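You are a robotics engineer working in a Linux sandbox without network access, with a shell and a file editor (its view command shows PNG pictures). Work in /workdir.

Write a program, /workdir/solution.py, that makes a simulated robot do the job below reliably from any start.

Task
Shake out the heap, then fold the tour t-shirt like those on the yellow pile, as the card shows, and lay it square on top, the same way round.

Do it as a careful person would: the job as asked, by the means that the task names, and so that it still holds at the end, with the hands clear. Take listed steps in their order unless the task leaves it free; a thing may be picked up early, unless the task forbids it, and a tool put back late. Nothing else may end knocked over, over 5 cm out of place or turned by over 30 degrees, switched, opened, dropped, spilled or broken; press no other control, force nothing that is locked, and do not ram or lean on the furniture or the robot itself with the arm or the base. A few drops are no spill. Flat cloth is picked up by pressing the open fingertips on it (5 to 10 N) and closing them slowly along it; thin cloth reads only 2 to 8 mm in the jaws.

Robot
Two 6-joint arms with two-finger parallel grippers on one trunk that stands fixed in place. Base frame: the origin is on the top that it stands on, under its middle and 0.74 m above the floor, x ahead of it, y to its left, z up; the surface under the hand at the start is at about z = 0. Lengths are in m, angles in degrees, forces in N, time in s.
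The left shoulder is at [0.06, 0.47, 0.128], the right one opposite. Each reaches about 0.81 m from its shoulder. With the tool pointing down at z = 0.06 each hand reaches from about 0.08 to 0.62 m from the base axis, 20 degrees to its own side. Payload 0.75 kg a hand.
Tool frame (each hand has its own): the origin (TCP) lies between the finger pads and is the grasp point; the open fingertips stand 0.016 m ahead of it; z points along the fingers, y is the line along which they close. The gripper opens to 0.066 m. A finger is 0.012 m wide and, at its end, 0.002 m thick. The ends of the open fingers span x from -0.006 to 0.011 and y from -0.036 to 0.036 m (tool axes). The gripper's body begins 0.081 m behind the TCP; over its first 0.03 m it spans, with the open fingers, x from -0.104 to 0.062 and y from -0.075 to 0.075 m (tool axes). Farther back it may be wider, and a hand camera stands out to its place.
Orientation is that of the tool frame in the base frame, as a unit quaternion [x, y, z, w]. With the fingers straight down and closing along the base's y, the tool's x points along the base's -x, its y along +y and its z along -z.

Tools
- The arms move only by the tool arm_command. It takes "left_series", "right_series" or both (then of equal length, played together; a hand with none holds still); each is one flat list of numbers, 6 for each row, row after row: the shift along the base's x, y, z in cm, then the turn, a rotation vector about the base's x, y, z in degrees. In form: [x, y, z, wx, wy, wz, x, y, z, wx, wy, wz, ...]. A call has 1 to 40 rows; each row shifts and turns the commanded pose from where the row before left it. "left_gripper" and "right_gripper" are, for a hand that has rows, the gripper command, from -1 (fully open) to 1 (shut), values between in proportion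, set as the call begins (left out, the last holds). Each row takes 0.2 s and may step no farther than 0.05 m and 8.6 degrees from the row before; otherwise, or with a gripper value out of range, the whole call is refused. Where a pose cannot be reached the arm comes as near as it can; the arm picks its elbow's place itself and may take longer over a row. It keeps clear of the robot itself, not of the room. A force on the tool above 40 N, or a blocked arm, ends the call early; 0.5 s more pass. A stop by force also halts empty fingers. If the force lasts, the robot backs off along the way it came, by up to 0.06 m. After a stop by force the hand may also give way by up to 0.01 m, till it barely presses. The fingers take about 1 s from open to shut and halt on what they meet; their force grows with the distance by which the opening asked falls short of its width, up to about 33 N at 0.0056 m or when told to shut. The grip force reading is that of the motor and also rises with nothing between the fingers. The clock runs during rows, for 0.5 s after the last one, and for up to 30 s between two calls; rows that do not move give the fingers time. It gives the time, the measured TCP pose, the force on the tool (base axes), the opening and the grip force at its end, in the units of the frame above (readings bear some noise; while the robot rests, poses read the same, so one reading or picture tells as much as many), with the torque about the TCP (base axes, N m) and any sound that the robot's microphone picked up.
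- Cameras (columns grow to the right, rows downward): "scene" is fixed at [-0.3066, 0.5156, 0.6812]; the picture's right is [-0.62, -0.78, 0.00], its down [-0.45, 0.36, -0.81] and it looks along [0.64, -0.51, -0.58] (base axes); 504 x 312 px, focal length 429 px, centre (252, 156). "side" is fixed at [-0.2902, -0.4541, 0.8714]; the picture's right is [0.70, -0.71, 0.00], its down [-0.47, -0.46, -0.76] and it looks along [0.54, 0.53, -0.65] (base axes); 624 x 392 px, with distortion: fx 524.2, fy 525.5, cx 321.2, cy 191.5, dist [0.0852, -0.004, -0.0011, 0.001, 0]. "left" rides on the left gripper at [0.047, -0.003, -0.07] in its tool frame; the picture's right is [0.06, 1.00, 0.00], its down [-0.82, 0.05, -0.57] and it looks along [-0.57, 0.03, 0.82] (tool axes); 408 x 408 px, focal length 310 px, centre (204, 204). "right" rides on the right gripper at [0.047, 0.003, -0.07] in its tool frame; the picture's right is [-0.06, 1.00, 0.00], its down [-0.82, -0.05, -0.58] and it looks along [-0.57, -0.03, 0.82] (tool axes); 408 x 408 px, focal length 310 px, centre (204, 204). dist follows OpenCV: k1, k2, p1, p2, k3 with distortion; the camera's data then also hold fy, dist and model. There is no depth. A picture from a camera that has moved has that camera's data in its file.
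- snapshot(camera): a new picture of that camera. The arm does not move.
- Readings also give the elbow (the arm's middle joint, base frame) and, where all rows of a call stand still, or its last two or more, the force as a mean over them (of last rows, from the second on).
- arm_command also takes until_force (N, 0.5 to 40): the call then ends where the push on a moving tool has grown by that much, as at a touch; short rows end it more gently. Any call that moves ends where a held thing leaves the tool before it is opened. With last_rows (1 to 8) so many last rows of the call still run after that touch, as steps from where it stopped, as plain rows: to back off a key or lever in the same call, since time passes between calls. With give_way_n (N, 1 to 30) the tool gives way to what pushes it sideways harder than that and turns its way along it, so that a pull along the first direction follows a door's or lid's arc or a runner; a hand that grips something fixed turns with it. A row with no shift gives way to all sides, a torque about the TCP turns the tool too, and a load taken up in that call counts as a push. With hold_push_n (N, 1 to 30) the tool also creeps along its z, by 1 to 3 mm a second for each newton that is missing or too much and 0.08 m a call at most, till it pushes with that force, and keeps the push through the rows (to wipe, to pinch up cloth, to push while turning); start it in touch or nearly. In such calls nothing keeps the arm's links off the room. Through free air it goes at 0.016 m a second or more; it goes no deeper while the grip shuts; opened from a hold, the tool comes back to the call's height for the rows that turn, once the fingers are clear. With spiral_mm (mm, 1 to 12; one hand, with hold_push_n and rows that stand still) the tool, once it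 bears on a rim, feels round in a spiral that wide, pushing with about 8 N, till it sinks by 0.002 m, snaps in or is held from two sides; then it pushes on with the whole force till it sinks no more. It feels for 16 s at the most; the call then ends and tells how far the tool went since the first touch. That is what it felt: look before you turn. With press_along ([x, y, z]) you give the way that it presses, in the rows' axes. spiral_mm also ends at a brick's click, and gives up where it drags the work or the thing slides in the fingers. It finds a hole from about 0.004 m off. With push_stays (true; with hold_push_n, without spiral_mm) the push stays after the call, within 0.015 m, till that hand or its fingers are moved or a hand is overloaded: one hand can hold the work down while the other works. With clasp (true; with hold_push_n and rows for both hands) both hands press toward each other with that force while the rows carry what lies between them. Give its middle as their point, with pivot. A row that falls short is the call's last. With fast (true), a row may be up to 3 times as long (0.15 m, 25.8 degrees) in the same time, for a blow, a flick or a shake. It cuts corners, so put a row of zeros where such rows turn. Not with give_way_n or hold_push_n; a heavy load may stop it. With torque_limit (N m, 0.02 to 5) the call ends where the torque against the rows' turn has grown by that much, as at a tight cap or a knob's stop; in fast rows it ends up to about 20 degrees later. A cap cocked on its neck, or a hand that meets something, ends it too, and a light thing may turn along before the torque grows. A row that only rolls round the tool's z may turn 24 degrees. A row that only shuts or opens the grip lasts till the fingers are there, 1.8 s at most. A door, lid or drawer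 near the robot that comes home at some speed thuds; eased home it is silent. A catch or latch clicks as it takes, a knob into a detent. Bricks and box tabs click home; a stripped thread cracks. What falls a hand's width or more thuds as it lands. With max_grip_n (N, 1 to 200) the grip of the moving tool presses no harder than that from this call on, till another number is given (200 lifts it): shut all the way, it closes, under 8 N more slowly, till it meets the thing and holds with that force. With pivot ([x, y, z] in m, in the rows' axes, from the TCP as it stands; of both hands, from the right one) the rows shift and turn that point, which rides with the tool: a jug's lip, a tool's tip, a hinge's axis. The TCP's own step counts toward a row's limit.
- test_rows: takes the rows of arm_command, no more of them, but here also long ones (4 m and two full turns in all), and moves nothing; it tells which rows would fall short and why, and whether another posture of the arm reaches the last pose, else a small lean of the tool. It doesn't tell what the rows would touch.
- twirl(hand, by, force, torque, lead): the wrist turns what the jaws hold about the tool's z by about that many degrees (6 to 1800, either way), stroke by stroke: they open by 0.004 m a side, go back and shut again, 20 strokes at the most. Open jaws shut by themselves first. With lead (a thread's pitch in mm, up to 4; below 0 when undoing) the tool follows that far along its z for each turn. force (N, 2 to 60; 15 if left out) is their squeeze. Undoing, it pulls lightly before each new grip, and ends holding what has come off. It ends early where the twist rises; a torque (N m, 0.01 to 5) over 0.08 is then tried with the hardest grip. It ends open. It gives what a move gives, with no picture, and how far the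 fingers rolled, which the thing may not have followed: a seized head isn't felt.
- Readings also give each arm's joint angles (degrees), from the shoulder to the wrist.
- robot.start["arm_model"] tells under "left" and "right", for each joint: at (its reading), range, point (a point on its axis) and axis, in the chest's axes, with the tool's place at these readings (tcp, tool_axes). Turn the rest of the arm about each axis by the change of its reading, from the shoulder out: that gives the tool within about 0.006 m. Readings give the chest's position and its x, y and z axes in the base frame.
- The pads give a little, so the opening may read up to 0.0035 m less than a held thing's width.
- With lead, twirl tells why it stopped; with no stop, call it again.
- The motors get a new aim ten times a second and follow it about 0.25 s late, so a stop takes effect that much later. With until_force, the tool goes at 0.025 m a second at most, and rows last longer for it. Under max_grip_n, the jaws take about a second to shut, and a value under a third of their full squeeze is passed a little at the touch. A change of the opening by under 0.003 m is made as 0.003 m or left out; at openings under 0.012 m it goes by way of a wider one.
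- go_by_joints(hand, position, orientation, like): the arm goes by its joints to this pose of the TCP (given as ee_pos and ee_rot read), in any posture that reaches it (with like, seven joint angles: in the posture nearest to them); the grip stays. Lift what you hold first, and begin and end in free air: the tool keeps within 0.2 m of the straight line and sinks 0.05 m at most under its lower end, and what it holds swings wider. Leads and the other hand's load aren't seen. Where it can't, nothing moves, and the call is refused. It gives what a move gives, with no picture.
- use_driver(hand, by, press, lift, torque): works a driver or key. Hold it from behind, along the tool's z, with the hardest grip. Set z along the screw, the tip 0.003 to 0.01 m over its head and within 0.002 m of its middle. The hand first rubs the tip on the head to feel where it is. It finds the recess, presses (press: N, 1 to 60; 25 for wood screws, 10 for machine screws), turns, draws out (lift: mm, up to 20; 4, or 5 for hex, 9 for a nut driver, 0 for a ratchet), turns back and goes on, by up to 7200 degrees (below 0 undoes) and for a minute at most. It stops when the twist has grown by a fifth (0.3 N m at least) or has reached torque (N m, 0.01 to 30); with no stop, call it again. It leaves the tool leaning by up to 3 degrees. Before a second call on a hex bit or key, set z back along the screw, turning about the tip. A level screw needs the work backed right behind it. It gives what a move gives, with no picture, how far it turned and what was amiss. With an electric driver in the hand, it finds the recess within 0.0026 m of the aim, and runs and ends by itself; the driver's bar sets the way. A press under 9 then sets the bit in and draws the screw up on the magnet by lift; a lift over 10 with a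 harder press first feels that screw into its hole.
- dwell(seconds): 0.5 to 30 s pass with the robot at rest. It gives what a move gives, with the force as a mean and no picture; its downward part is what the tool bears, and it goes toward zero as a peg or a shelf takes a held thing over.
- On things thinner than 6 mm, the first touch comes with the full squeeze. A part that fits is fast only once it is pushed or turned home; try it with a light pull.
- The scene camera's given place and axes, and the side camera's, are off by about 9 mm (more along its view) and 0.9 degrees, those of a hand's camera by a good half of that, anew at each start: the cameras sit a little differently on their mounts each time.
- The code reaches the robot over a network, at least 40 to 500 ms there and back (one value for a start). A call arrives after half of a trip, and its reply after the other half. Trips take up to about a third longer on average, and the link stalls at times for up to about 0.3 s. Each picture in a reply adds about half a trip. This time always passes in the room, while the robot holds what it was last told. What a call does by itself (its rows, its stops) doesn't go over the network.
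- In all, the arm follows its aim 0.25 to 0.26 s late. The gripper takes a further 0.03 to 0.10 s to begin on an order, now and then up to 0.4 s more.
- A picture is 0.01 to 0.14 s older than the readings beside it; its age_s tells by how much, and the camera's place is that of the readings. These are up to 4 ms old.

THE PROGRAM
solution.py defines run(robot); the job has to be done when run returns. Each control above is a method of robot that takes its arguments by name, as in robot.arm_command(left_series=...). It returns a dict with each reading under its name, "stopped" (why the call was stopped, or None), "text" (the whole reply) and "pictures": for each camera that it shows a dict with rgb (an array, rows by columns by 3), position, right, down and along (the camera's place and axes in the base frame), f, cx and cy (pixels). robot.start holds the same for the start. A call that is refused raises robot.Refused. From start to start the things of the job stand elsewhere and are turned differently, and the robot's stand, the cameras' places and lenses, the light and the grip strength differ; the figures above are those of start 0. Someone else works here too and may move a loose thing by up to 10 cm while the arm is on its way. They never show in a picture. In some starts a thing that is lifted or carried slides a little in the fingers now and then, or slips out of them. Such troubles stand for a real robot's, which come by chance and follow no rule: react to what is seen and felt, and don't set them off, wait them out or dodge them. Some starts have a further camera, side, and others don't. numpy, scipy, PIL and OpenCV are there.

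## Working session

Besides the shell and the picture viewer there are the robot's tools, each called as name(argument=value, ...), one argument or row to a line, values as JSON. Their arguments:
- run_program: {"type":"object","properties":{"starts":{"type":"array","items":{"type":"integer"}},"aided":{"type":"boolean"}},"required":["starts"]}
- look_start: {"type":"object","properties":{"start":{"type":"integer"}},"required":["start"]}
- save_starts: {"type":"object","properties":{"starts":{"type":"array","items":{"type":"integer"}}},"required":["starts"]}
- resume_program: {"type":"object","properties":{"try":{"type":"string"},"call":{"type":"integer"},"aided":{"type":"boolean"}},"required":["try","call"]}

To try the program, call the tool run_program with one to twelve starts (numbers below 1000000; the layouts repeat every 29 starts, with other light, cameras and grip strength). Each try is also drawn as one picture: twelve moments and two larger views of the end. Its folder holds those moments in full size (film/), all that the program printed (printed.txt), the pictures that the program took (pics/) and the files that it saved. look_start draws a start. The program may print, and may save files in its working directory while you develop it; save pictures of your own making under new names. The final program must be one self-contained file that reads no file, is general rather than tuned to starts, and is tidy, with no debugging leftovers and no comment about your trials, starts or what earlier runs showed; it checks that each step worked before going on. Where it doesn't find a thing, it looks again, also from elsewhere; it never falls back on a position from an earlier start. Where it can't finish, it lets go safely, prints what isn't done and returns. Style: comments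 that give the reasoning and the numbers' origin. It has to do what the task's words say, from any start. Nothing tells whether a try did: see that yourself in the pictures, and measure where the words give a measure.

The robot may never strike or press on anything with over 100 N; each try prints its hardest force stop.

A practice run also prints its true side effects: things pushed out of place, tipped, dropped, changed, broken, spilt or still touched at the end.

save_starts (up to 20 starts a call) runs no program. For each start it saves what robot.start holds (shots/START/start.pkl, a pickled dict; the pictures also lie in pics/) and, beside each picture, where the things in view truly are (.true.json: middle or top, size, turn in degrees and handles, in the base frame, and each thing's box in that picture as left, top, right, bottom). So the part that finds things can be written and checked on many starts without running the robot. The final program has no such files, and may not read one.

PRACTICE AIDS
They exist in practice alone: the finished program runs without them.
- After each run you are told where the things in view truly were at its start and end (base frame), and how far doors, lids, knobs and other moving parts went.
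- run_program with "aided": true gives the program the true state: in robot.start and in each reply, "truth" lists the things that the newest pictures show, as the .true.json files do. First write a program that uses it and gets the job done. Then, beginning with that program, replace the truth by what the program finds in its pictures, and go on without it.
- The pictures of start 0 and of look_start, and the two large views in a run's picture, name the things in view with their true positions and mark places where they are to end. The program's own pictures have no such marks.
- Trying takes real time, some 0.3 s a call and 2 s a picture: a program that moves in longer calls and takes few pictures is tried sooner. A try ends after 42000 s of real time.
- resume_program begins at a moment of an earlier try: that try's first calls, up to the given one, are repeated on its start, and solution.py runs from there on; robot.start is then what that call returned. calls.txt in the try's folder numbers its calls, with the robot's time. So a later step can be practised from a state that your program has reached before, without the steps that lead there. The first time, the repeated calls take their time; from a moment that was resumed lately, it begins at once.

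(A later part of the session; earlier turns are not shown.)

View /workdir/view/a.jpg

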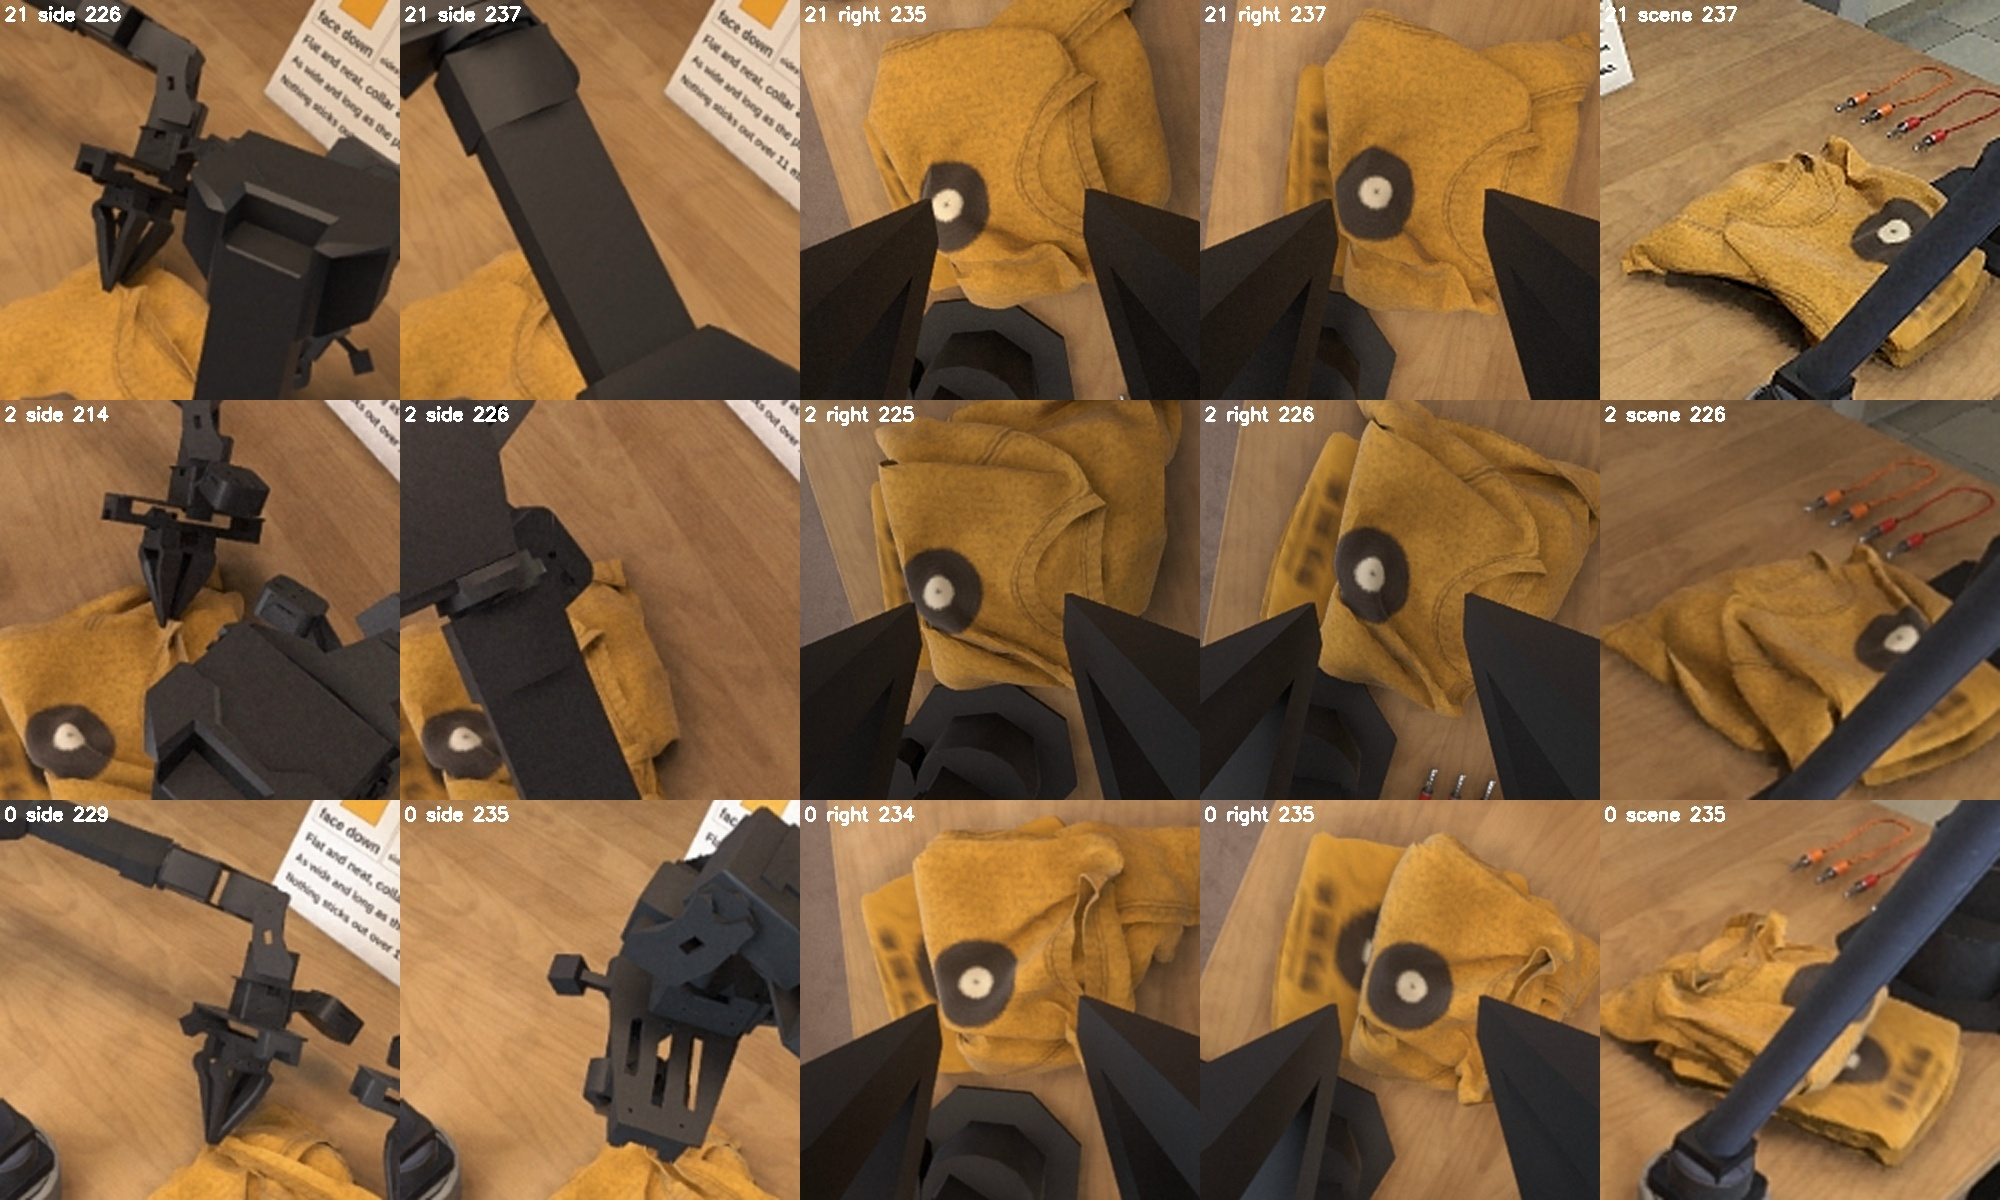

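```bash
cd /workdir; ls -la src dev runs | head -150; wc -l src/*.py
```

```text
dev:
total 300
drwxr-xr-x  2 agent agent  4096 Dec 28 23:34 .
drwxr-xr-x 10 agent agent  4096 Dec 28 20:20 ..
-rw-r--r--  1 agent agent  3573 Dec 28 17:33 ba0.py
-rw-r--r--  1 agent agent  1732 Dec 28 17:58 ba1.py
-rw-r--r--  1 agent agent   393 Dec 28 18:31 build.py
-rw-r--r--  1 agent agent  3279 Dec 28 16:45 cal_run.py
-rw-r--r--  1 agent agent  1985 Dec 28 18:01 card.py
-rw-r--r--  1 agent agent 15778 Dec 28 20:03 cloth.py
-rw-r--r--  1 agent agent   756 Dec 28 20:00 cmp.py
-rw-r--r--  1 agent agent   981 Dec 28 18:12 col.py
-rw-r--r--  1 agent agent  2501 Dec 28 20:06 cov.py
-rw-r--r--  1 agent agent   562 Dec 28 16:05 crop.py
-rw-r--r--  1 agent agent   502 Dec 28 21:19 d1.py
-rw-r--r--  1 agent agent   527 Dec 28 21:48 d2.py
-rw-r--r--  1 agent agent   641 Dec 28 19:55 dims.py
-rw-r--r--  1 agent agent   315 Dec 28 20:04 dur.py
-rw-r--r--  1 agent agent  1776 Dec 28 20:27 e1.py
-rw-r--r--  1 agent agent  3185 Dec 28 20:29 ex.py
-rw-r--r--  1 agent agent  1566 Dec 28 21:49 f1.py
-rw-r--r--  1 agent agent 13289 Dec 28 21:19 fake.py
-rw-r--r--  1 agent agent  1034 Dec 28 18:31 goA.py
-rw-r--r--  1 agent agent  4329 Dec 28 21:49 goB.py
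-rw-r--r--  1 agent agent   615 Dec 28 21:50 goS.py
-rw-r--r--  1 agent agent   633 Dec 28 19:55 hang.py
-rw-r--r--  1 agent agent  9470 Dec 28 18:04 jit.py
-rw-r--r--  1 agent agent  1026 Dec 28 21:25 k1.py
-rw-r--r--  1 agent agent  1635 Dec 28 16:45 kin.py
-rw-r--r--  1 agent agent  1552 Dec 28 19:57 lay.py
-rw-r--r--  1 agent agent   347 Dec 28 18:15 lib.py
-rw-r--r--  1 agent agent  1361 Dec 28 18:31 logged.py
-rw-r--r--  1 agent agent   687 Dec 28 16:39 m.py
-rw-r--r--  1 agent agent  1140 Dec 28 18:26 many.py
-rw-r--r--  1 agent agent   997 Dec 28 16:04 mont.py
-rw-r--r--  1 agent agent  2802 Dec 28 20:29 o1.py
-rw-r--r--  1 agent agent  2534 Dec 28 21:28 o2.py
-rw-r--r--  1 agent agent   494 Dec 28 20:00 pick.py
-rw-r--r--  1 agent agent  1388 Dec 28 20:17 pile0.py
-rw-r--r--  1 agent agent   905 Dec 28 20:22 pile1.py
-rw-r--r--  1 agent agent   749 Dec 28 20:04 q.py
-rw-r--r--  1 agent agent   277 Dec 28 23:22 q2.py
-rw-r--r--  1 agent agent  1132 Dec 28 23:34 q3.py
-rw-r--r--  1 agent agent   723 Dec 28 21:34 r1.py
-rw-r--r--  1 agent agent  1030 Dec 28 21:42 r2.py
-rw-r--r--  1 agent agent  2144 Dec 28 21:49 r3.py
-rw-r--r--  1 agent agent   760 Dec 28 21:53 r4.py
-rw-r--r--  1 agent agent  1813 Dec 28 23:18 r5.py
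-rw-r--r--  1 agent agent   975 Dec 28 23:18 r6.py
-rw-r--r--  1 agent agent   758 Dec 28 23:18 r7.py
-rw-r--r--  1 agent agent   737 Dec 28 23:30 r8.py
-rw-r--r--  1 agent agent  1258 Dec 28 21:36 rl.py
-rw-r--r--  1 agent agent 12814 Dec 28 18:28 runA.py
-rw-r--r--  1 agent agent  1537 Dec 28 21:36 s1.py
-rw-r--r--  1 agent agent   617 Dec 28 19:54 sheet.py
-rw-r--r--  1 agent agent   410 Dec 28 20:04 st.py
-rw-r--r--  1 agent agent   837 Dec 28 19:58 surv.py
-rw-r--r--  1 agent agent   671 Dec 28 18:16 sv.py
-rw-r--r--  1 agent agent   725 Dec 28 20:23 t1.py
-rw-r--r--  1 agent agent  1611 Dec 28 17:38 tips.py
-rw-r--r--  1 agent agent  1193 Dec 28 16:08 top.py
-rw-r--r--  1 agent agent  1270 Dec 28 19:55 tops.py
-rw-r--r--  1 agent agent   847 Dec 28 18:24 tryA.py
-rw-r--r--  1 agent agent   460 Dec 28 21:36 tryB.py
-rw-r--r--  1 agent agent   598 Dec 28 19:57 zoom.py

runs:
total 188
drwxr-xr-x 47 agent agent 4096 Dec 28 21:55 .
drwxr-xr-x 10 agent agent 4096 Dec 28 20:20 ..
drwxr-xr-x  3 agent agent 4096 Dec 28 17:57 003_start22
drwxr-xr-x  2 agent agent 4096 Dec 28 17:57 004_start3
drwxr-xr-x  2 agent agent 4096 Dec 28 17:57 005_start3
drwxr-xr-x  2 agent agent 4096 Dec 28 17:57 006_start0
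drwxr-xr-x  2 agent agent 4096 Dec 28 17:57 006_start1
drwxr-xr-x  2 agent agent 4096 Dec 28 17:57 006_start11
drwxr-xr-x  2 agent agent 4096 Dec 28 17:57 006_start12
drwxr-xr-x  2 agent agent 4096 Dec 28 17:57 006_start14
drwxr-xr-x  2 agent agent 4096 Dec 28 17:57 006_start18
drwxr-xr-x  2 agent agent 4096 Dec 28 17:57 006_start21
drwxr-xr-x  2 agent agent 4096 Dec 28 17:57 006_start23
drwxr-xr-x  2 agent agent 4096 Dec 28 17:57 006_start28
drwxr-xr-x  2 agent agent 4096 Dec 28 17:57 006_start5
drwxr-xr-x  2 agent agent 4096 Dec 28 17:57 006_start8
drwxr-xr-x  2 agent agent 4096 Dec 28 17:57 006_start9
drwxr-xr-x  4 agent agent 4096 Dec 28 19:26 007_start0
drwxr-xr-x  4 agent agent 4096 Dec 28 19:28 007_start1
drwxr-xr-x  4 agent agent 4096 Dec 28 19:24 007_start11
drwxr-xr-x  4 agent agent 4096 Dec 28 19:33 007_start18
drwxr-xr-x  4 agent agent 4096 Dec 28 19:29 007_start2
drwxr-xr-x  4 agent agent 4096 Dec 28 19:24 007_start21
drwxr-xr-x  4 agent agent 4096 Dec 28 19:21 007_start28
drwxr-xr-x  4 agent agent 4096 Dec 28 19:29 007_start3
drwxr-xr-x  4 agent agent 4096 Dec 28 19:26 007_start4
drwxr-xr-x  4 agent agent 4096 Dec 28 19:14 007_start5
drwxr-xr-x  4 agent agent 4096 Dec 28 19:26 007_start6
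drwxr-xr-x  4 agent agent 4096 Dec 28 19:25 007_start8
drwxr-xr-x  4 agent agent 4096 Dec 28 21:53 008_start0
drwxr-xr-x  4 agent agent 4096 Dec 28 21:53 008_start11
drwxr-xr-x  4 agent agent 4096 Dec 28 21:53 008_start18
drwxr-xr-x  4 agent agent 4096 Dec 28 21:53 008_start21
drwxr-xr-x  4 agent agent 4096 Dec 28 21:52 008_start28
drwxr-xr-x  4 agent agent 4096 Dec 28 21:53 008_start8
drwxr-xr-x  4 agent agent 4096 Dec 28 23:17 009_start0
drwxr-xr-x  4 agent agent 4096 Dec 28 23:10 009_start1
drwxr-xr-x  4 agent agent 4096 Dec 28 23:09 009_start11
drwxr-xr-x  4 agent agent 4096 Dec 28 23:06 009_start18
drwxr-xr-x  4 agent agent 4096 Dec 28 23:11 009_start2
drwxr-xr-x  4 agent agent 4096 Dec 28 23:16 009_start21
drwxr-xr-x  4 agent agent 4096 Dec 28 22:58 009_start23
drwxr-xr-x  4 agent agent 4096 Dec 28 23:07 009_start28
drwxr-xr-x  4 agent agent 4096 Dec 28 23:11 009_start3
drwxr-xr-x  4 agent agent 4096 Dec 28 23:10 009_start5
drwxr-xr-x  4 agent agent 4096 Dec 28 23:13 009_start6
drwxr-xr-x  4 agent agent 4096 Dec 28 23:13 009_start8

src:
total 96
drwxr-xr-x  2 agent agent  4096 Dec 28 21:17 .
drwxr-xr-x 10 agent agent  4096 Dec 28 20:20 ..
-rw-r--r--  1 agent agent  5179 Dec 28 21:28 10_kin.py
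-rw-r--r--  1 agent agent 12569 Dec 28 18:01 20_cam.py
-rw-r--r--  1 agent agent  8899 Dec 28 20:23 30_arms.py
-rw-r--r--  1 agent agent  9765 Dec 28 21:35 40_see.py
-rw-r--r--  1 agent agent  4108 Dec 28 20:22 50_table.py
-rw-r--r--  1 agent agent  5234 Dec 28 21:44 60_hands.py
-rw-r--r--  1 agent agent  3109 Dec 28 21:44 70_job.py
-rw-r--r--  1 agent agent  9597 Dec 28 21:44 72_spread.py
-rw-r--r--  1 agent agent  7226 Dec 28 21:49 74_fold.py
  146 src/10_kin.py
  242 src/20_cam.py
  188 src/30_arms.py
  203 src/40_see.py
   75 src/50_table.py
  101 src/60_hands.py
   60 src/70_job.py
  167 src/72_spread.py
  129 src/74_fold.py
 1311 total
```

```bash
cd /workdir; cat src/10_kin.py src/20_cam.py src/30_arms.py
```

```text
import itertools

import cv2
import numpy as np
from scipy.spatial import cKDTree
from scipy.spatial.transform import Rotation

HANDS = ("left", "right")
OTHER = {"left": "right", "right": "left"}
UP = np.array([0.0, 0.0, 1.0])


class Trouble(Exception):
    """A step did not have the effect that it should have had."""


# ---------------------------------------------------------------- geometry

def rx(deg):
    c, s = np.cos(np.radians(deg)), np.sin(np.radians(deg))
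    return np.array([[1, 0, 0], [0, c, -s], [0, s, c]])


def ry(deg):
    c, s = np.cos(np.radians(deg)), np.sin(np.radians(deg))
    return np.array([[c, 0, s], [0, 1, 0], [-s, 0, c]])


def rz(deg):
    c, s = np.cos(np.radians(deg)), np.sin(np.radians(deg))
    return np.array([[c, -s, 0], [s, c, 0], [0, 0, 1]])


def turn(vector):
    """Rotation matrix of a rotation vector in degrees."""
    return cv2.Rodrigues(np.radians(np.asarray(vector, float)))[0]


def turn_vector(matrix):
    return Rotation.from_matrix(matrix).as_rotvec(degrees=True)


def unit(v):
    v = np.asarray(v, float)
    return v / np.maximum(np.linalg.norm(v, axis=-1, keepdims=True), 1e-12)


def length(v):
    return np.linalg.norm(v, axis=-1)


def heading(v):
    return np.degrees(np.arctan2(v[1], v[0]))


def toward(deg):
    return rz(deg)[:2, 0]


def wrap(deg):
    return (deg + 180) % 360 - 180


def at(xy, z):
    return np.array([xy[0], xy[1], z], float)


# -------------------------------------------------------------- kinematics
# Link lengths, the upper arm's crank angle and the joint ranges are those of
# robot.start["arm_model"], less its third joint, which is locked.

SHOULDER = {"left": np.array([0.06, 0.47, 0.128]), "right": np.array([0.06, -0.47, 0.128])}
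UPPER_ARM, FOREARM, HAND, CRANK = 0.3059, 0.300, 0.1997, 11.25
JOINT_LOW = np.array([-175.0, -104, 2, -175, -105, -175])
JOINT_HIGH = np.array([175.0, 70, 178, 175, 126, 175])
FLANGE = np.array([[0.0, 0, 1], [0, 1, 0], [-1, 0, 0]])
TIP = 0.016          # the fingertips stand this far ahead of the TCP
FULL_OPENING = 0.066


def links(hand, q):
    """Elbow, wrist, TCP and tool axes at the joint angles q (right-handed on both arms)."""
    fore = rz(q[0]) @ ry(q[1] + q[2] - 90)
    elbow = SHOULDER[hand] + rz(q[0]) @ ry(q[1] + CRANK)[:, 2] * UPPER_ARM
    wrist = elbow + fore[:, 0] * FOREARM
    axes = fore @ rx(q[3]) @ ry(q[4]) @ rx(q[5]) @ FLANGE
    return elbow, wrist, wrist + axes[:, 2] * HAND, axes


def joints(hand, pos, axes):
    """Joint angles for a pose, elbow up and wrist bent forward; beyond reach, the arm is straight."""
    w = pos - axes[:, 2] * HAND - SHOULDER[hand]
    d = np.clip(length(w), 0.05, UPPER_ARM + FOREARM - 1e-6)
    raised = np.arccos((UPPER_ARM**2 + d * d - FOREARM**2) / (2 * UPPER_ARM * d))
    shoulder = np.degrees(np.arctan2(length(w[:2]), w[2]) - raised) - CRANK
    elbow = np.degrees(np.arccos((d * d - UPPER_ARM**2 - FOREARM**2) / (2 * UPPER_ARM * FOREARM))) + CRANK
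    m = (rz(heading(w)) @ ry(shoulder + elbow - 90)).T @ axes @ FLANGE.T
    wrist = [np.arctan2(m[1, 0], -m[2, 0]), np.arccos(np.clip(m[0, 0], -1, 1)), np.arctan2(m[0, 1], m[0, 2])]
    return np.array([heading(w), shoulder, elbow, *np.degrees(wrist)])


# A pose is [x, y, z, out, side, roll]: the TCP, how far the fingers lean from straight down
# (away from the shoulder, and to the left of that) and their roll; at roll 0 they close across
# the arm's own upright plane. Straight lines between such poses never wind the wrist up.

DOWN = ry(90) @ FLANGE
WRIST_REACH = UPPER_ARM + FOREARM - 0.018     # a quite straight elbow follows badly


def place(point, out=0.0, side=0.0, roll=0.0):
    return np.r_[point, out, side, roll].astype(float)


def bearing(hand, point):
    return heading(np.asarray(point)[:2] - SHOULDER[hand][:2])


def axes_of(hand, pose):
    return rz(bearing(hand, pose)) @ turn((pose[4], -pose[3], 0)) @ DOWN @ rz(pose[5])


def pose_of(hand, pos, axes):
    local = rz(-bearing(hand, pos)) @ axes
    lean = unit(np.cross(-UP, local[:, 2])) * np.degrees(np.arccos(np.clip(-local[2, 2], -1, 1)))
    return place(pos, -lean[1], lean[0], heading((DOWN.T @ turn(-lean) @ local)[:, 0]))


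def beyond(hand, pose, count=6):
    """How far a pose is out of reach in metres; a degree past the range of the first joints counts 1 mm."""
    axes = axes_of(hand, pose)
    q = joints(hand, pose[:3], axes)
    past = np.maximum(JOINT_LOW + 3 - q, q - JOINT_HIGH + 3)[:count].max()
    return max(length(pose[:3] - axes[:, 2] * HAND - SHOULDER[hand]) - WRIST_REACH, past / 1000, 0)


def eased(hand, pose):
    """The pose, leaning as much farther out as its place calls for, rolled within range, or else drawn in."""
    pose = np.array(pose, float)
    outward = pose[:3] - SHOULDER[hand]
    straight = np.degrees(np.arctan2(length(outward[:2]), -outward[2]))
    while beyond(hand, pose, 5) > 0 and pose[3] < straight - 15:    # short of the wrist's singularity
        pose[3] += 1
    rolled = pose[5] + wrap(joints(hand, pose[:3], axes_of(hand, pose))[5] - pose[5])
    pose[5] += np.clip(rolled, -170, 170) - rolled
    pose[:2] -= unit(outward[:2]) * beyond(hand, pose)
    return pose
# ----------------------------------------------------------------- cameras

# The hand cameras' nominal place and axes (right, down, along) in the tool frame.
MOUNT = {hand: (np.array([0.047, -0.003 * s, -0.070]), rz(-3.46 * s) @ ry(-35.07) @ rz(90))
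         for hand, s in (("left", 1), ("right", -1))}

# Maps of the table top: rows run toward -x, columns toward -y, over all that the hands reach.
CELL = 0.002
MAP_CORNER = np.array([0.76, 0.70])
MAP_SHAPE = (440, 640)


def map_xy(cells):
    """Table coordinates of map cells given as (column, row)."""
    return MAP_CORNER - CELL * np.asarray(cells, float)[..., ::-1]


def map_cell(xy):
    return ((MAP_CORNER - np.asarray(xy, float)[..., :2]) / CELL)[..., ::-1]


class Picture:
    """A picture without lens distortion, with the pose of its camera as given and as corrected."""

    def __init__(self, name, data, opening=FULL_OPENING):
        self.name, self.opening = name, opening
        # Pixel centres lie at whole numbers here, so the given centre moves by half a pixel.
        self.lens = np.array([[data["f"], 0, data["cx"] - 0.5],
                              [0, data.get("fy", data["f"]), data["cy"] - 0.5], [0, 0, 1]])
        self.rgb = np.ascontiguousarray(data["rgb"], dtype=np.uint8)
        if data.get("dist") is not None:
            self.rgb = cv2.undistort(self.rgb, self.lens, np.asarray(data["dist"], float))
        u, _, vt = np.linalg.svd(np.column_stack([data["right"], data["down"], data["along"]]))
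        self.given = np.asarray(data["position"], float), u @ vt
        self.pos, self.axes = self.given

    def project(self, points):
        p = (np.asarray(points) - self.pos) @ self.axes @ self.lens.T
        return p[..., :2] / np.maximum(p[..., 2:], 1e-4)

    def rays(self, pixels):
        p = (np.asarray(pixels, float) - self.lens[:2, 2]) / np.diag(self.lens)[:2]
        return p @ self.axes[:, :2].T + self.axes[:, 2]

    def on_plane(self, pixels, point=(0, 0, 0), normal=UP):
        d = self.rays(pixels)
        return self.pos + d * ((point - self.pos) @ normal / (d @ normal))[..., None]

    def onto(self, image, origin, column_step, row_step, shape):
        """The image as it falls on a plane in the room; nothing from behind the camera."""
        h = self.lens @ self.axes.T @ np.column_stack([column_step, row_step, origin - self.pos])
        out = cv2.warpPerspective(image, h, shape[::-1], flags=cv2.INTER_LINEAR | cv2.WARP_INVERSE_MAP)
        out[h[2, 0] * np.arange(shape[1]) + h[2, 1] * np.arange(shape[0])[:, None] + h[2, 2] < 0.02] = 0
        return out

    def on_map(self, image, z=0.0):
        return self.onto(image, at(MAP_CORNER, z), (0, -CELL, 0), (-CELL, 0, 0), MAP_SHAPE)


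def blur(image, sigma):
    return cv2.GaussianBlur(np.asarray(image, np.float32), (0, 0), sigma)


def disc(radius):
    return cv2.getStructuringElement(cv2.MORPH_ELLIPSE, (2 * radius + 1, 2 * radius + 1))


def grow(mask, radius):
    return cv2.dilate(mask.astype(np.uint8), disc(radius)) > 0


def shrink(mask, radius):
    return cv2.erode(mask.astype(np.uint8), disc(radius)) > 0


def grain(picture):
    """The wood's grain as a map of even contrast, and where bare wood is seen."""
    top = picture.on_map(picture.rgb).astype(np.float32) + 1
    soft = blur(top, 1)
    saturation = 1 - soft[..., 2] / soft[..., 0]
    # Robot, card and floor are grey; of the rest, the wood is the least saturated large part.
    wood = (saturation > 0.25) & (soft[..., 0] > 50)
    if wood.any():
        wood &= abs(saturation - np.percentile(saturation[wood], 35)) < 0.1
    wood = shrink(wood, 3).astype(np.float32)
    shade = np.log(top[..., 1] + top[..., 2] + top[..., 0]) * wood
    band = (blur(shade, 0.9) / (blur(wood, 0.9) + 1e-3) - blur(shade, 4) / (blur(wood, 4) + 1e-3)) * wood
    return band / np.sqrt(cv2.blur(band * band, (27, 27)) + 1e-5), wood


def grain_matches(first, second, search, most=40, half=24):
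    """Table points in two grain maps that show the same patch of wood, search cells apart at most."""
    shared = cv2.blur(first[1] * second[1], (2 * half, 2 * half))
    edge = half + search
    spots = np.argwhere(shared[edge:-edge:half, edge:-edge:half] > 0.75) * half + edge
    found = []
    for r, c in spots[np.linspace(0, len(spots) - 1, min(most, len(spots))).astype(int)]:
        score = cv2.matchTemplate(second[0][r - edge:r + edge, c - edge:c + edge],
                                  first[0][r - half:r + half, c - half:c + half], cv2.TM_CCOEFF_NORMED)
        i, j = np.unravel_index(score.argmax(), score.shape)
        if score[i, j] > 0.5 and 0 < min(i, j) and max(i, j) < 2 * search:
            peak = [0.5 * (s[0] - s[2]) / (s[0] - 2 * s[1] + s[2] - 1e-9)
                    for s in (score[i, j - 1:j + 2], score[i - 1:i + 2, j])]
            found.append([at(map_xy((c, r)), 0), at(map_xy(np.array([c + j, r + i]) - search + peak), 0)])
    return np.array(found).reshape(-1, 2, 3)


def table_point_slopes(picture, pixels):
    """Table points under pixels, and their change with the camera's shift (m) and turn (degrees)."""
    points = picture.on_plane(pixels)
    arm = points - picture.pos
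    moved = np.concatenate([np.broadcast_to(np.eye(3), (len(arm), 3, 3)),
                            np.radians(np.cross(np.eye(3), arm[:, None]))], axis=1)
    slopes = moved[..., :2] - moved[..., 2:] * (arm[:, None, :2] / arm[:, None, 2:])
    return points[:, :2], slopes.transpose(0, 2, 1)


def fingertip_pixels(pictures):
    """For each open finger, the innermost column and the topmost row of its dark outline."""
    red = np.median([p.rgb[..., 0] for p in pictures], axis=0).astype(np.float32)
    # Open fingers come in from both sides at mid height and leave the middle free.
    level = (np.median(red[100:180, 140:270]) + np.median(red[190:230, np.r_[15:45, 363:393]])) / 2
    parts = cv2.connectedComponents((cv2.resize(red, None, fx=4, fy=4) < level).astype(np.uint8))[1]
    found = []
    for sign, column in ((1, 30), (-1, 378)):
        v, u = (np.array(np.nonzero(parts == parts[4 * 205, 4 * column])) + 0.5) / 4 - 0.5
        found += [sign * np.sort(sign * u)[-20:].mean(), np.sort(v)[:20].mean()]
    return np.array(found)


class Calibration:
    """What is off in the arms' readings and the cameras' mounts, found from the wood's grain.

    All cameras see the same table top, so all their maps of it have to agree. The
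    unknowns of an arm are its joints' zeros, a shift of the whole arm and its
    camera's mount; those of a fixed camera are its shift and turn. Their spreads (degrees
    and metres) follow the tolerances in the robot's description.
    """
    ARM_SPREAD = np.r_[0.4, 0.25, 0.25, 2.5, 1.5, 1.5, [0.0015] * 3, [0.005] * 3, [0.4] * 3]
    FIXED_SPREAD = np.r_[[0.007] * 3, [0.7] * 3]
    PLAY = np.r_[[0.0005] * 3, [0.1] * 3]     # what is left over in any one hand picture

    def __init__(self, names):
        self.errors = {n: np.zeros(len(self.ARM_SPREAD) if n in HANDS else 6) for n in names}

    def true_tool(self, hand, pos, axes, e=None):
        """Where the tool truly is when it reads pos and axes."""
        e = self.errors[hand] if e is None else e
        q = joints(hand, pos, axes)
        true_pos, true_axes = links(hand, q + e[:6])[2:]
        return pos + true_pos - links(hand, q)[2] + e[6:9], true_axes

    def reading_for(self, hand, pos, axes):
        """What the tool has to read in order to be truly at pos and axes."""
        read_pos, read_axes = pos, axes
        for _ in range(2):
            got_pos, got_axes = self.true_tool(hand, read_pos, read_axes)
            read_pos, read_axes = read_pos + pos - got_pos, axes @ got_axes.T @ read_axes
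        return read_pos, read_axes

    def mount(self, hand, e=None):
        e = self.errors[hand] if e is None else e
        return MOUNT[hand][0] + e[9:12], turn(e[12:]) @ MOUNT[hand][1]

    def camera(self, picture, e=None):
        e = self.errors[picture.name] if e is None else e
        pos, axes = picture.given
        if picture.name not in HANDS:
            return pos + e[:3], turn(e[3:]) @ axes
        tool = axes @ MOUNT[picture.name][1].T
        pos, tool = self.true_tool(picture.name, pos - tool @ MOUNT[picture.name][0], tool, e)
        offset, axes = self.mount(picture.name, e)
        return pos + tool @ offset, tool @ axes

    def correct(self, picture):
        picture.pos, picture.axes = self.camera(picture)
        return picture

    def tip_pixels(self, picture, e):
        """What fingertip_pixels should give: the two corners of each finger's 12 mm wide end."""
        offset, axes = self.mount(picture.name, e)
        corners = np.array([[x, y * FULL_OPENING / 2, TIP] for y in (-1, 1) for x in (-0.004, 0.008)])
        p = (corners - offset) @ axes @ picture.lens.T
        return p[[0, 1, 2, 3], [0, 1, 0, 1]] / p[:, 2]

    def fit(self, pictures):
        """Adjust all unknowns to the pictures; returns the number of matches and their median miss."""
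        tips = {h: fingertip_pixels([p for p in pictures if p.name == h]) for h in HANDS}
        play = np.zeros((len(pictures), 6))
        # 6 degrees seen from 0.4 m are 21 cells; once roughly fitted, a short search is safer.
        for search in (22, 6):
            maps = [grain(p) for p in pictures]
            pairs = []
            for i, first in enumerate(pictures):
                for j, second in enumerate(pictures[:i]):
                    m = grain_matches(maps[i], maps[j], search)
                    if len(m) > 2:
                        pairs.append((i, first.project(m[:, 0]), j, second.project(m[:, 1])))
            if not pairs:
                return 0, np.inf
            for tolerance in np.geomspace(search * CELL / 2, 0.001, 5):
                misses = self.improve(pictures, pairs, tips, play, tolerance)
        return len(misses), float(np.median(misses))

    def improve(self, pictures, pairs, tips, play, tolerance):
        """One Gauss-Newton step, in which matches that miss by more than the tolerance count little."""
        names, n = list(self.errors), 6 * len(pictures)
        ends = n + np.cumsum([len(self.errors[k]) for k in names])
        part = {k: slice(end - len(self.errors[k]), end) for k, end in zip(names, ends)}
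        spread = np.concatenate([self.PLAY * (1 if p.name in HANDS else 0.01) for p in pictures]
                                + [self.ARM_SPREAD if k in HANDS else self.FIXED_SPREAD for k in names])
        chain = np.eye(n, len(spread)) * spread    # camera poses by unknowns, in units of their spread
        for i, p in enumerate(pictures):
            pos, axes = self.camera(p)
            moved = [self.camera(p, self.errors[p.name] + d) for d in np.diag(0.1 * spread[part[p.name]])]
            chain[6 * i:6 * i + 6, part[p.name]] = 10 * np.hstack(
                [[m[0] - pos for m in moved], turn_vector([m[1] @ axes.T for m in moved])]).T
        normal, pull, misses = np.zeros((n, n)), np.zeros(n), []
        for i, first, j, second in pairs:
            (a, da), (b, db) = table_point_slopes(pictures[i], first), table_point_slopes(pictures[j], second)
            misses += list(length(a - b))
            weight = 1 / np.hypot(tolerance, length(a - b))
            slopes = (np.concatenate([da, -db], axis=2) * weight[:, None, None]).reshape(-1, 12)
            index = np.r_[6 * i:6 * i + 6, 6 * j:6 * j + 6]
            normal[np.ix_(index, index)] += slopes.T @ slopes
            pull[index] += slopes.T @ ((a - b) * weight[:, None]).ravel()
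        state = np.concatenate([play.ravel()] + [self.errors[k] for k in names]) / spread
        normal, pull = chain.T @ normal @ chain + np.eye(len(state)), chain.T @ pull + state
        for hand in HANDS:
            p, e = next(p for p in pictures if p.name == hand), self.errors[hand]
            now = self.tip_pixels(p, e)
            slopes = 10 * np.array([self.tip_pixels(p, e + d) - now for d in np.diag(0.1 * self.ARM_SPREAD)]).T
            if abs(now - tips[hand]).max() < 60:    # farther off than any mount: not the fingers
                normal[part[hand], part[hand]] += slopes.T @ slopes / 4
                pull[part[hand]] += slopes.T @ (now - tips[hand]) / 4
        state = (state - np.linalg.solve(normal, pull)) * spread
        play[:] = state[:n].reshape(-1, 6)
        self.errors = {k: state[part[k]] for k in names}
        for p, rest in zip(pictures, play):
            pos, axes = self.camera(p)
            p.pos, p.axes = pos + rest[:3], turn(rest[3:]) @ axes
        return misses
# -------------------------------------------------------------------- room

class Room:
    """What the arms have to keep clear of: card, pile, table, the cameras' post and each other."""
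    MARGIN = 0.012
    # Balls (x, y, z, radius in tool axes) that fill the gripper's extents as described.
    GRIPPER = np.array([[0, -0.053, -0.098, 0.022], [0, 0.053, -0.098, 0.022], [0.037, 0, -0.1, 0.025],
                        [-0.078, 0, -0.103, 0.027], [-0.04, 0, -0.108, 0.03], [0, 0, -0.115, 0.037],
                        [0, 0, -0.16, 0.037], [0, -0.035, -0.045, 0.016], [0, 0.035, -0.045, 0.016]])
    POST, POST_FOOT, ARM_FOOT = 0.025, 0.05, 0.095      # radii
    # Small steps of a pose that count alike: leaning is preferred to leaving the place.
    STEPS = np.diag([0.0005, 0.0005, 0, 1, 1, 0])[[0, 1, 3, 4]]

    def __init__(self, solid=((9.0, 9.0, 0.0),)):
        self.solid = cKDTree(solid)

    def balls(self, hand, pose):
        axes = axes_of(hand, pose)
        elbow, wrist = links(hand, joints(hand, pose[:3], axes))[:2]
        return (np.vstack([pose[:3] + self.GRIPPER[:, :3] @ axes.T, np.linspace(wrist, elbow, 10)]),
                np.r_[self.GRIPPER[:, 3], np.full(10, 0.035)])

    def gap(self, poses):
        """The least clearance of one or both arms; the fingertips themselves may touch."""
        balls = {h: self.balls(h, p) for h, p in poses.items()}
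        gaps = []
        for hand, (points, radii) in balls.items():
            post = length(points[:, :2]) - np.where(points[:, 2] < 0.08, self.POST_FOOT, self.POST)
            foot = np.where(points[:, 2] < 0.19, length(points[:, :2] - SHOULDER[hand][:2]) - self.ARM_FOOT, 1)
            gaps.append((np.min([post, foot, points[:, 2], self.solid.query(points)[0]], axis=0) - radii).min())
        return min(*gaps, self.between(*balls.values()))

    @staticmethod
    def between(first, second=None):
        return (length(first[0][:, None] - second[0]) - first[1][:, None] - second[1]).min() if second else np.inf

    def cleared(self, poses, movable):
        """The poses, with those of the movable hands leaned and shifted till they are in reach and clear."""
        poses = {h: eased(h, p) if h in movable else p for h, p in poses.items()}
        for _ in range(12):
            gap = self.gap(poses)
            if gap > self.MARGIN - 0.002:
                break
            gains = np.array([[self.gap({**poses, h: eased(h, poses[h] + s)}) - gap for s in self.STEPS]
                              for h in movable])
            if not gains.any():
                break
            steps = gains * min((self.MARGIN - gap) / (gains**2).sum(), 8 / abs(gains).max())
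            poses.update({h: eased(h, poses[h] + s @ self.STEPS) for h, s in zip(movable, steps)})
        return poses


# -------------------------------------------------------------------- arms

ROW = 0.2                           # seconds
PLAIN_ROW, FAST_ROW = (0.049, 8.4), (0.147, 25.0)     # a little under the limits of a row
BRISK, CALM, GENTLE = 0.45, 0.24, 0.12    # speeds in m/s


class Arms:
    """Both arms, with the poses that they were last sent to, all in true (calibrated) terms."""

    def __init__(self, robot):
        self.robot, self.reply = robot, robot.start
        self.calibration = Calibration(set(robot.start["pictures"]) | set(HANDS))
        self.room = Room()
        self.opening = {h: robot.start[h + "_width"] for h in HANDS}
        self.aim, self.pose = {}, {}
        self.take_readings()

    def take_readings(self):
        """After a stop the robot aims at where its hands are, and so must the next rows."""
        self.aim = {h: (np.array(self.reply[h + "_ee_pos"], float),
                        Rotation.from_quat(self.reply[h + "_ee_rot"]).as_matrix()) for h in HANDS}
        self.update_poses()

    def update_poses(self):
        self.pose = {h: pose_of(h, *self.calibration.true_tool(h, *self.aim[h])) for h in HANDS}

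    def width(self, hand):
        return self.reply[hand + "_width"]

    def holds(self, hand):
        """Empty shut jaws read 0, and cloth in them 2 mm or more."""
        return self.opening[hand] == 0 and self.width(hand) > 0.0007

    def move(self):
        return Move(self)

    def play(self, paths, openings):
        """Run one row for each pose of the paths; returns why the robot stopped, if it did."""
        moving = [h for h in HANDS if h in openings or np.ptp(paths[h], axis=0).any()]
        aims = {h: [self.aim[h]] + [self.calibration.reading_for(h, p[:3], axes_of(h, p)) for p in paths[h][1:]]
                for h in moving or HANDS}
        rows = np.array([[np.r_[b[0] - a[0], turn_vector(b[1] @ a[1].T)] for a, b in zip(aim, aim[1:])]
                         for aim in aims.values()])
        steps = np.stack([length(rows[..., :3]), length(rows[..., 3:])], axis=-1).max(axis=0)
        options = {"fast": True} if (steps > PLAIN_ROW).any() else {}
        parts = np.maximum(np.ceil((steps / FAST_ROW).max(axis=1)), 1).astype(int)
        rows = np.repeat(rows / parts[:, None], parts, axis=1) * [100, 100, 100, 1, 1, 1]
        options.update({h + "_gripper": 1 - 2 * w / FULL_OPENING for h, w in openings.items()})
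        self.opening.update(openings)
        text = ""
        for first in range(0, rows.shape[1], 40):
            series = {h + "_series": r[first:first + 40].ravel().round(4).tolist() for h, r in zip(aims, rows)}
            self.reply = self.robot.arm_command(**series, **options)
            text += self.reply["text"]
            if self.reply["stopped"]:
                self.take_readings()
                return self.reply["stopped"]
        for hand in aims:
            self.aim[hand], self.pose[hand] = aims[hand][-1], paths[hand][-1]
            if hand + " hand out of reach" in text:
                self.anchor(hand)
        return None

    def anchor(self, hand):
        """A row that falls short shifts all that follow it; a move by joints sets the aim right again."""
        pos, axes = self.aim[hand]
        try:
            self.reply = self.robot.go_by_joints(
                hand=hand, position=pos.tolist(), orientation=Rotation.from_matrix(axes).as_quat().tolist(),
                like=list(self.reply[hand + "_joint angles"]))
        except self.robot.Refused:
            self.take_readings()


class Move:
    """Legs of a movement of both hands, gathered so that they run without a halt between them."""

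    def __init__(self, arms):
        self.arms = arms
        self.paths = {h: [arms.pose[h]] for h in HANDS}
        self.last = dict(arms.pose)

    def to(self, goals, speed=BRISK, rows=None):
        """A straight leg to a pose, or to a point with the fingers as they are, for each hand named."""
        room, named = self.arms.room, list(goals)
        self.last.update({h: np.r_[g, self.last[h][len(g):]] for h, g in goals.items()})
        first = {h: path[-1] for h, path in self.paths.items()}
        final = room.cleared({**first, **{h: self.last[h] for h in named}}, named)
        steps = {h: final[h] - first[h] for h in HANDS}
        if rows is None:
            rows = max(int(np.ceil(max(length(s[:3]) / (speed * ROW), length(s[3:]) / 21, 0.1)))
                       for s in steps.values())
        for k in range(1, rows + 1):
            poses = room.cleared({h: first[h] + steps[h] * k / rows for h in HANDS}, named)
            for hand in HANDS:
                self.paths[hand].append(poses[hand])
        return self

    def by(self, shift, hands=HANDS, speed=BRISK, rows=None):
        return self.to({h: self.last[h][:3] + shift for h in hands}, speed, rows)

    def wait(self, seconds):
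        for path in self.paths.values():
            path += [path[-1]] * round(seconds / ROW)
        return self

    def run(self, openings=None):
        return self.arms.play(self.paths, openings or {})


def fingertips(axes, opening):
    """The corners of both fingers' ends, from the TCP."""
    return np.array([[x, y * opening / 2, TIP] for x in (-0.004, 0.008) for y in (-1, 1)]) @ axes.T


def touching(hand, xy, axes, opening):
    """The pose with the middle between the fingertips over xy and the lowest of them on the table."""
    tips = fingertips(axes, opening)
    return pose_of(hand, at(xy - tips.mean(axis=0)[:2], -tips[:, 2].min()), axes)


def raised(poses, height):
    return {h: p + [0, 0, height, 0, 0, 0] for h, p in poses.items()}


def viewing(hand, point, target, roll):
    """The pose at point, near the roll given, that shows the target just clear of the fingertips."""
    offset, camera = MOUNT[hand]
    axes = axes_of(hand, place(point, roll=roll))
    for _ in range(3):
        sight = unit(target - point - axes @ offset)
        axes = turn(np.degrees(np.cross(axes @ camera @ unit((0, -0.2, 1)), sight))) @ axes
    pose = pose_of(hand, point, axes)
    pose[5] = roll
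    return pose
```

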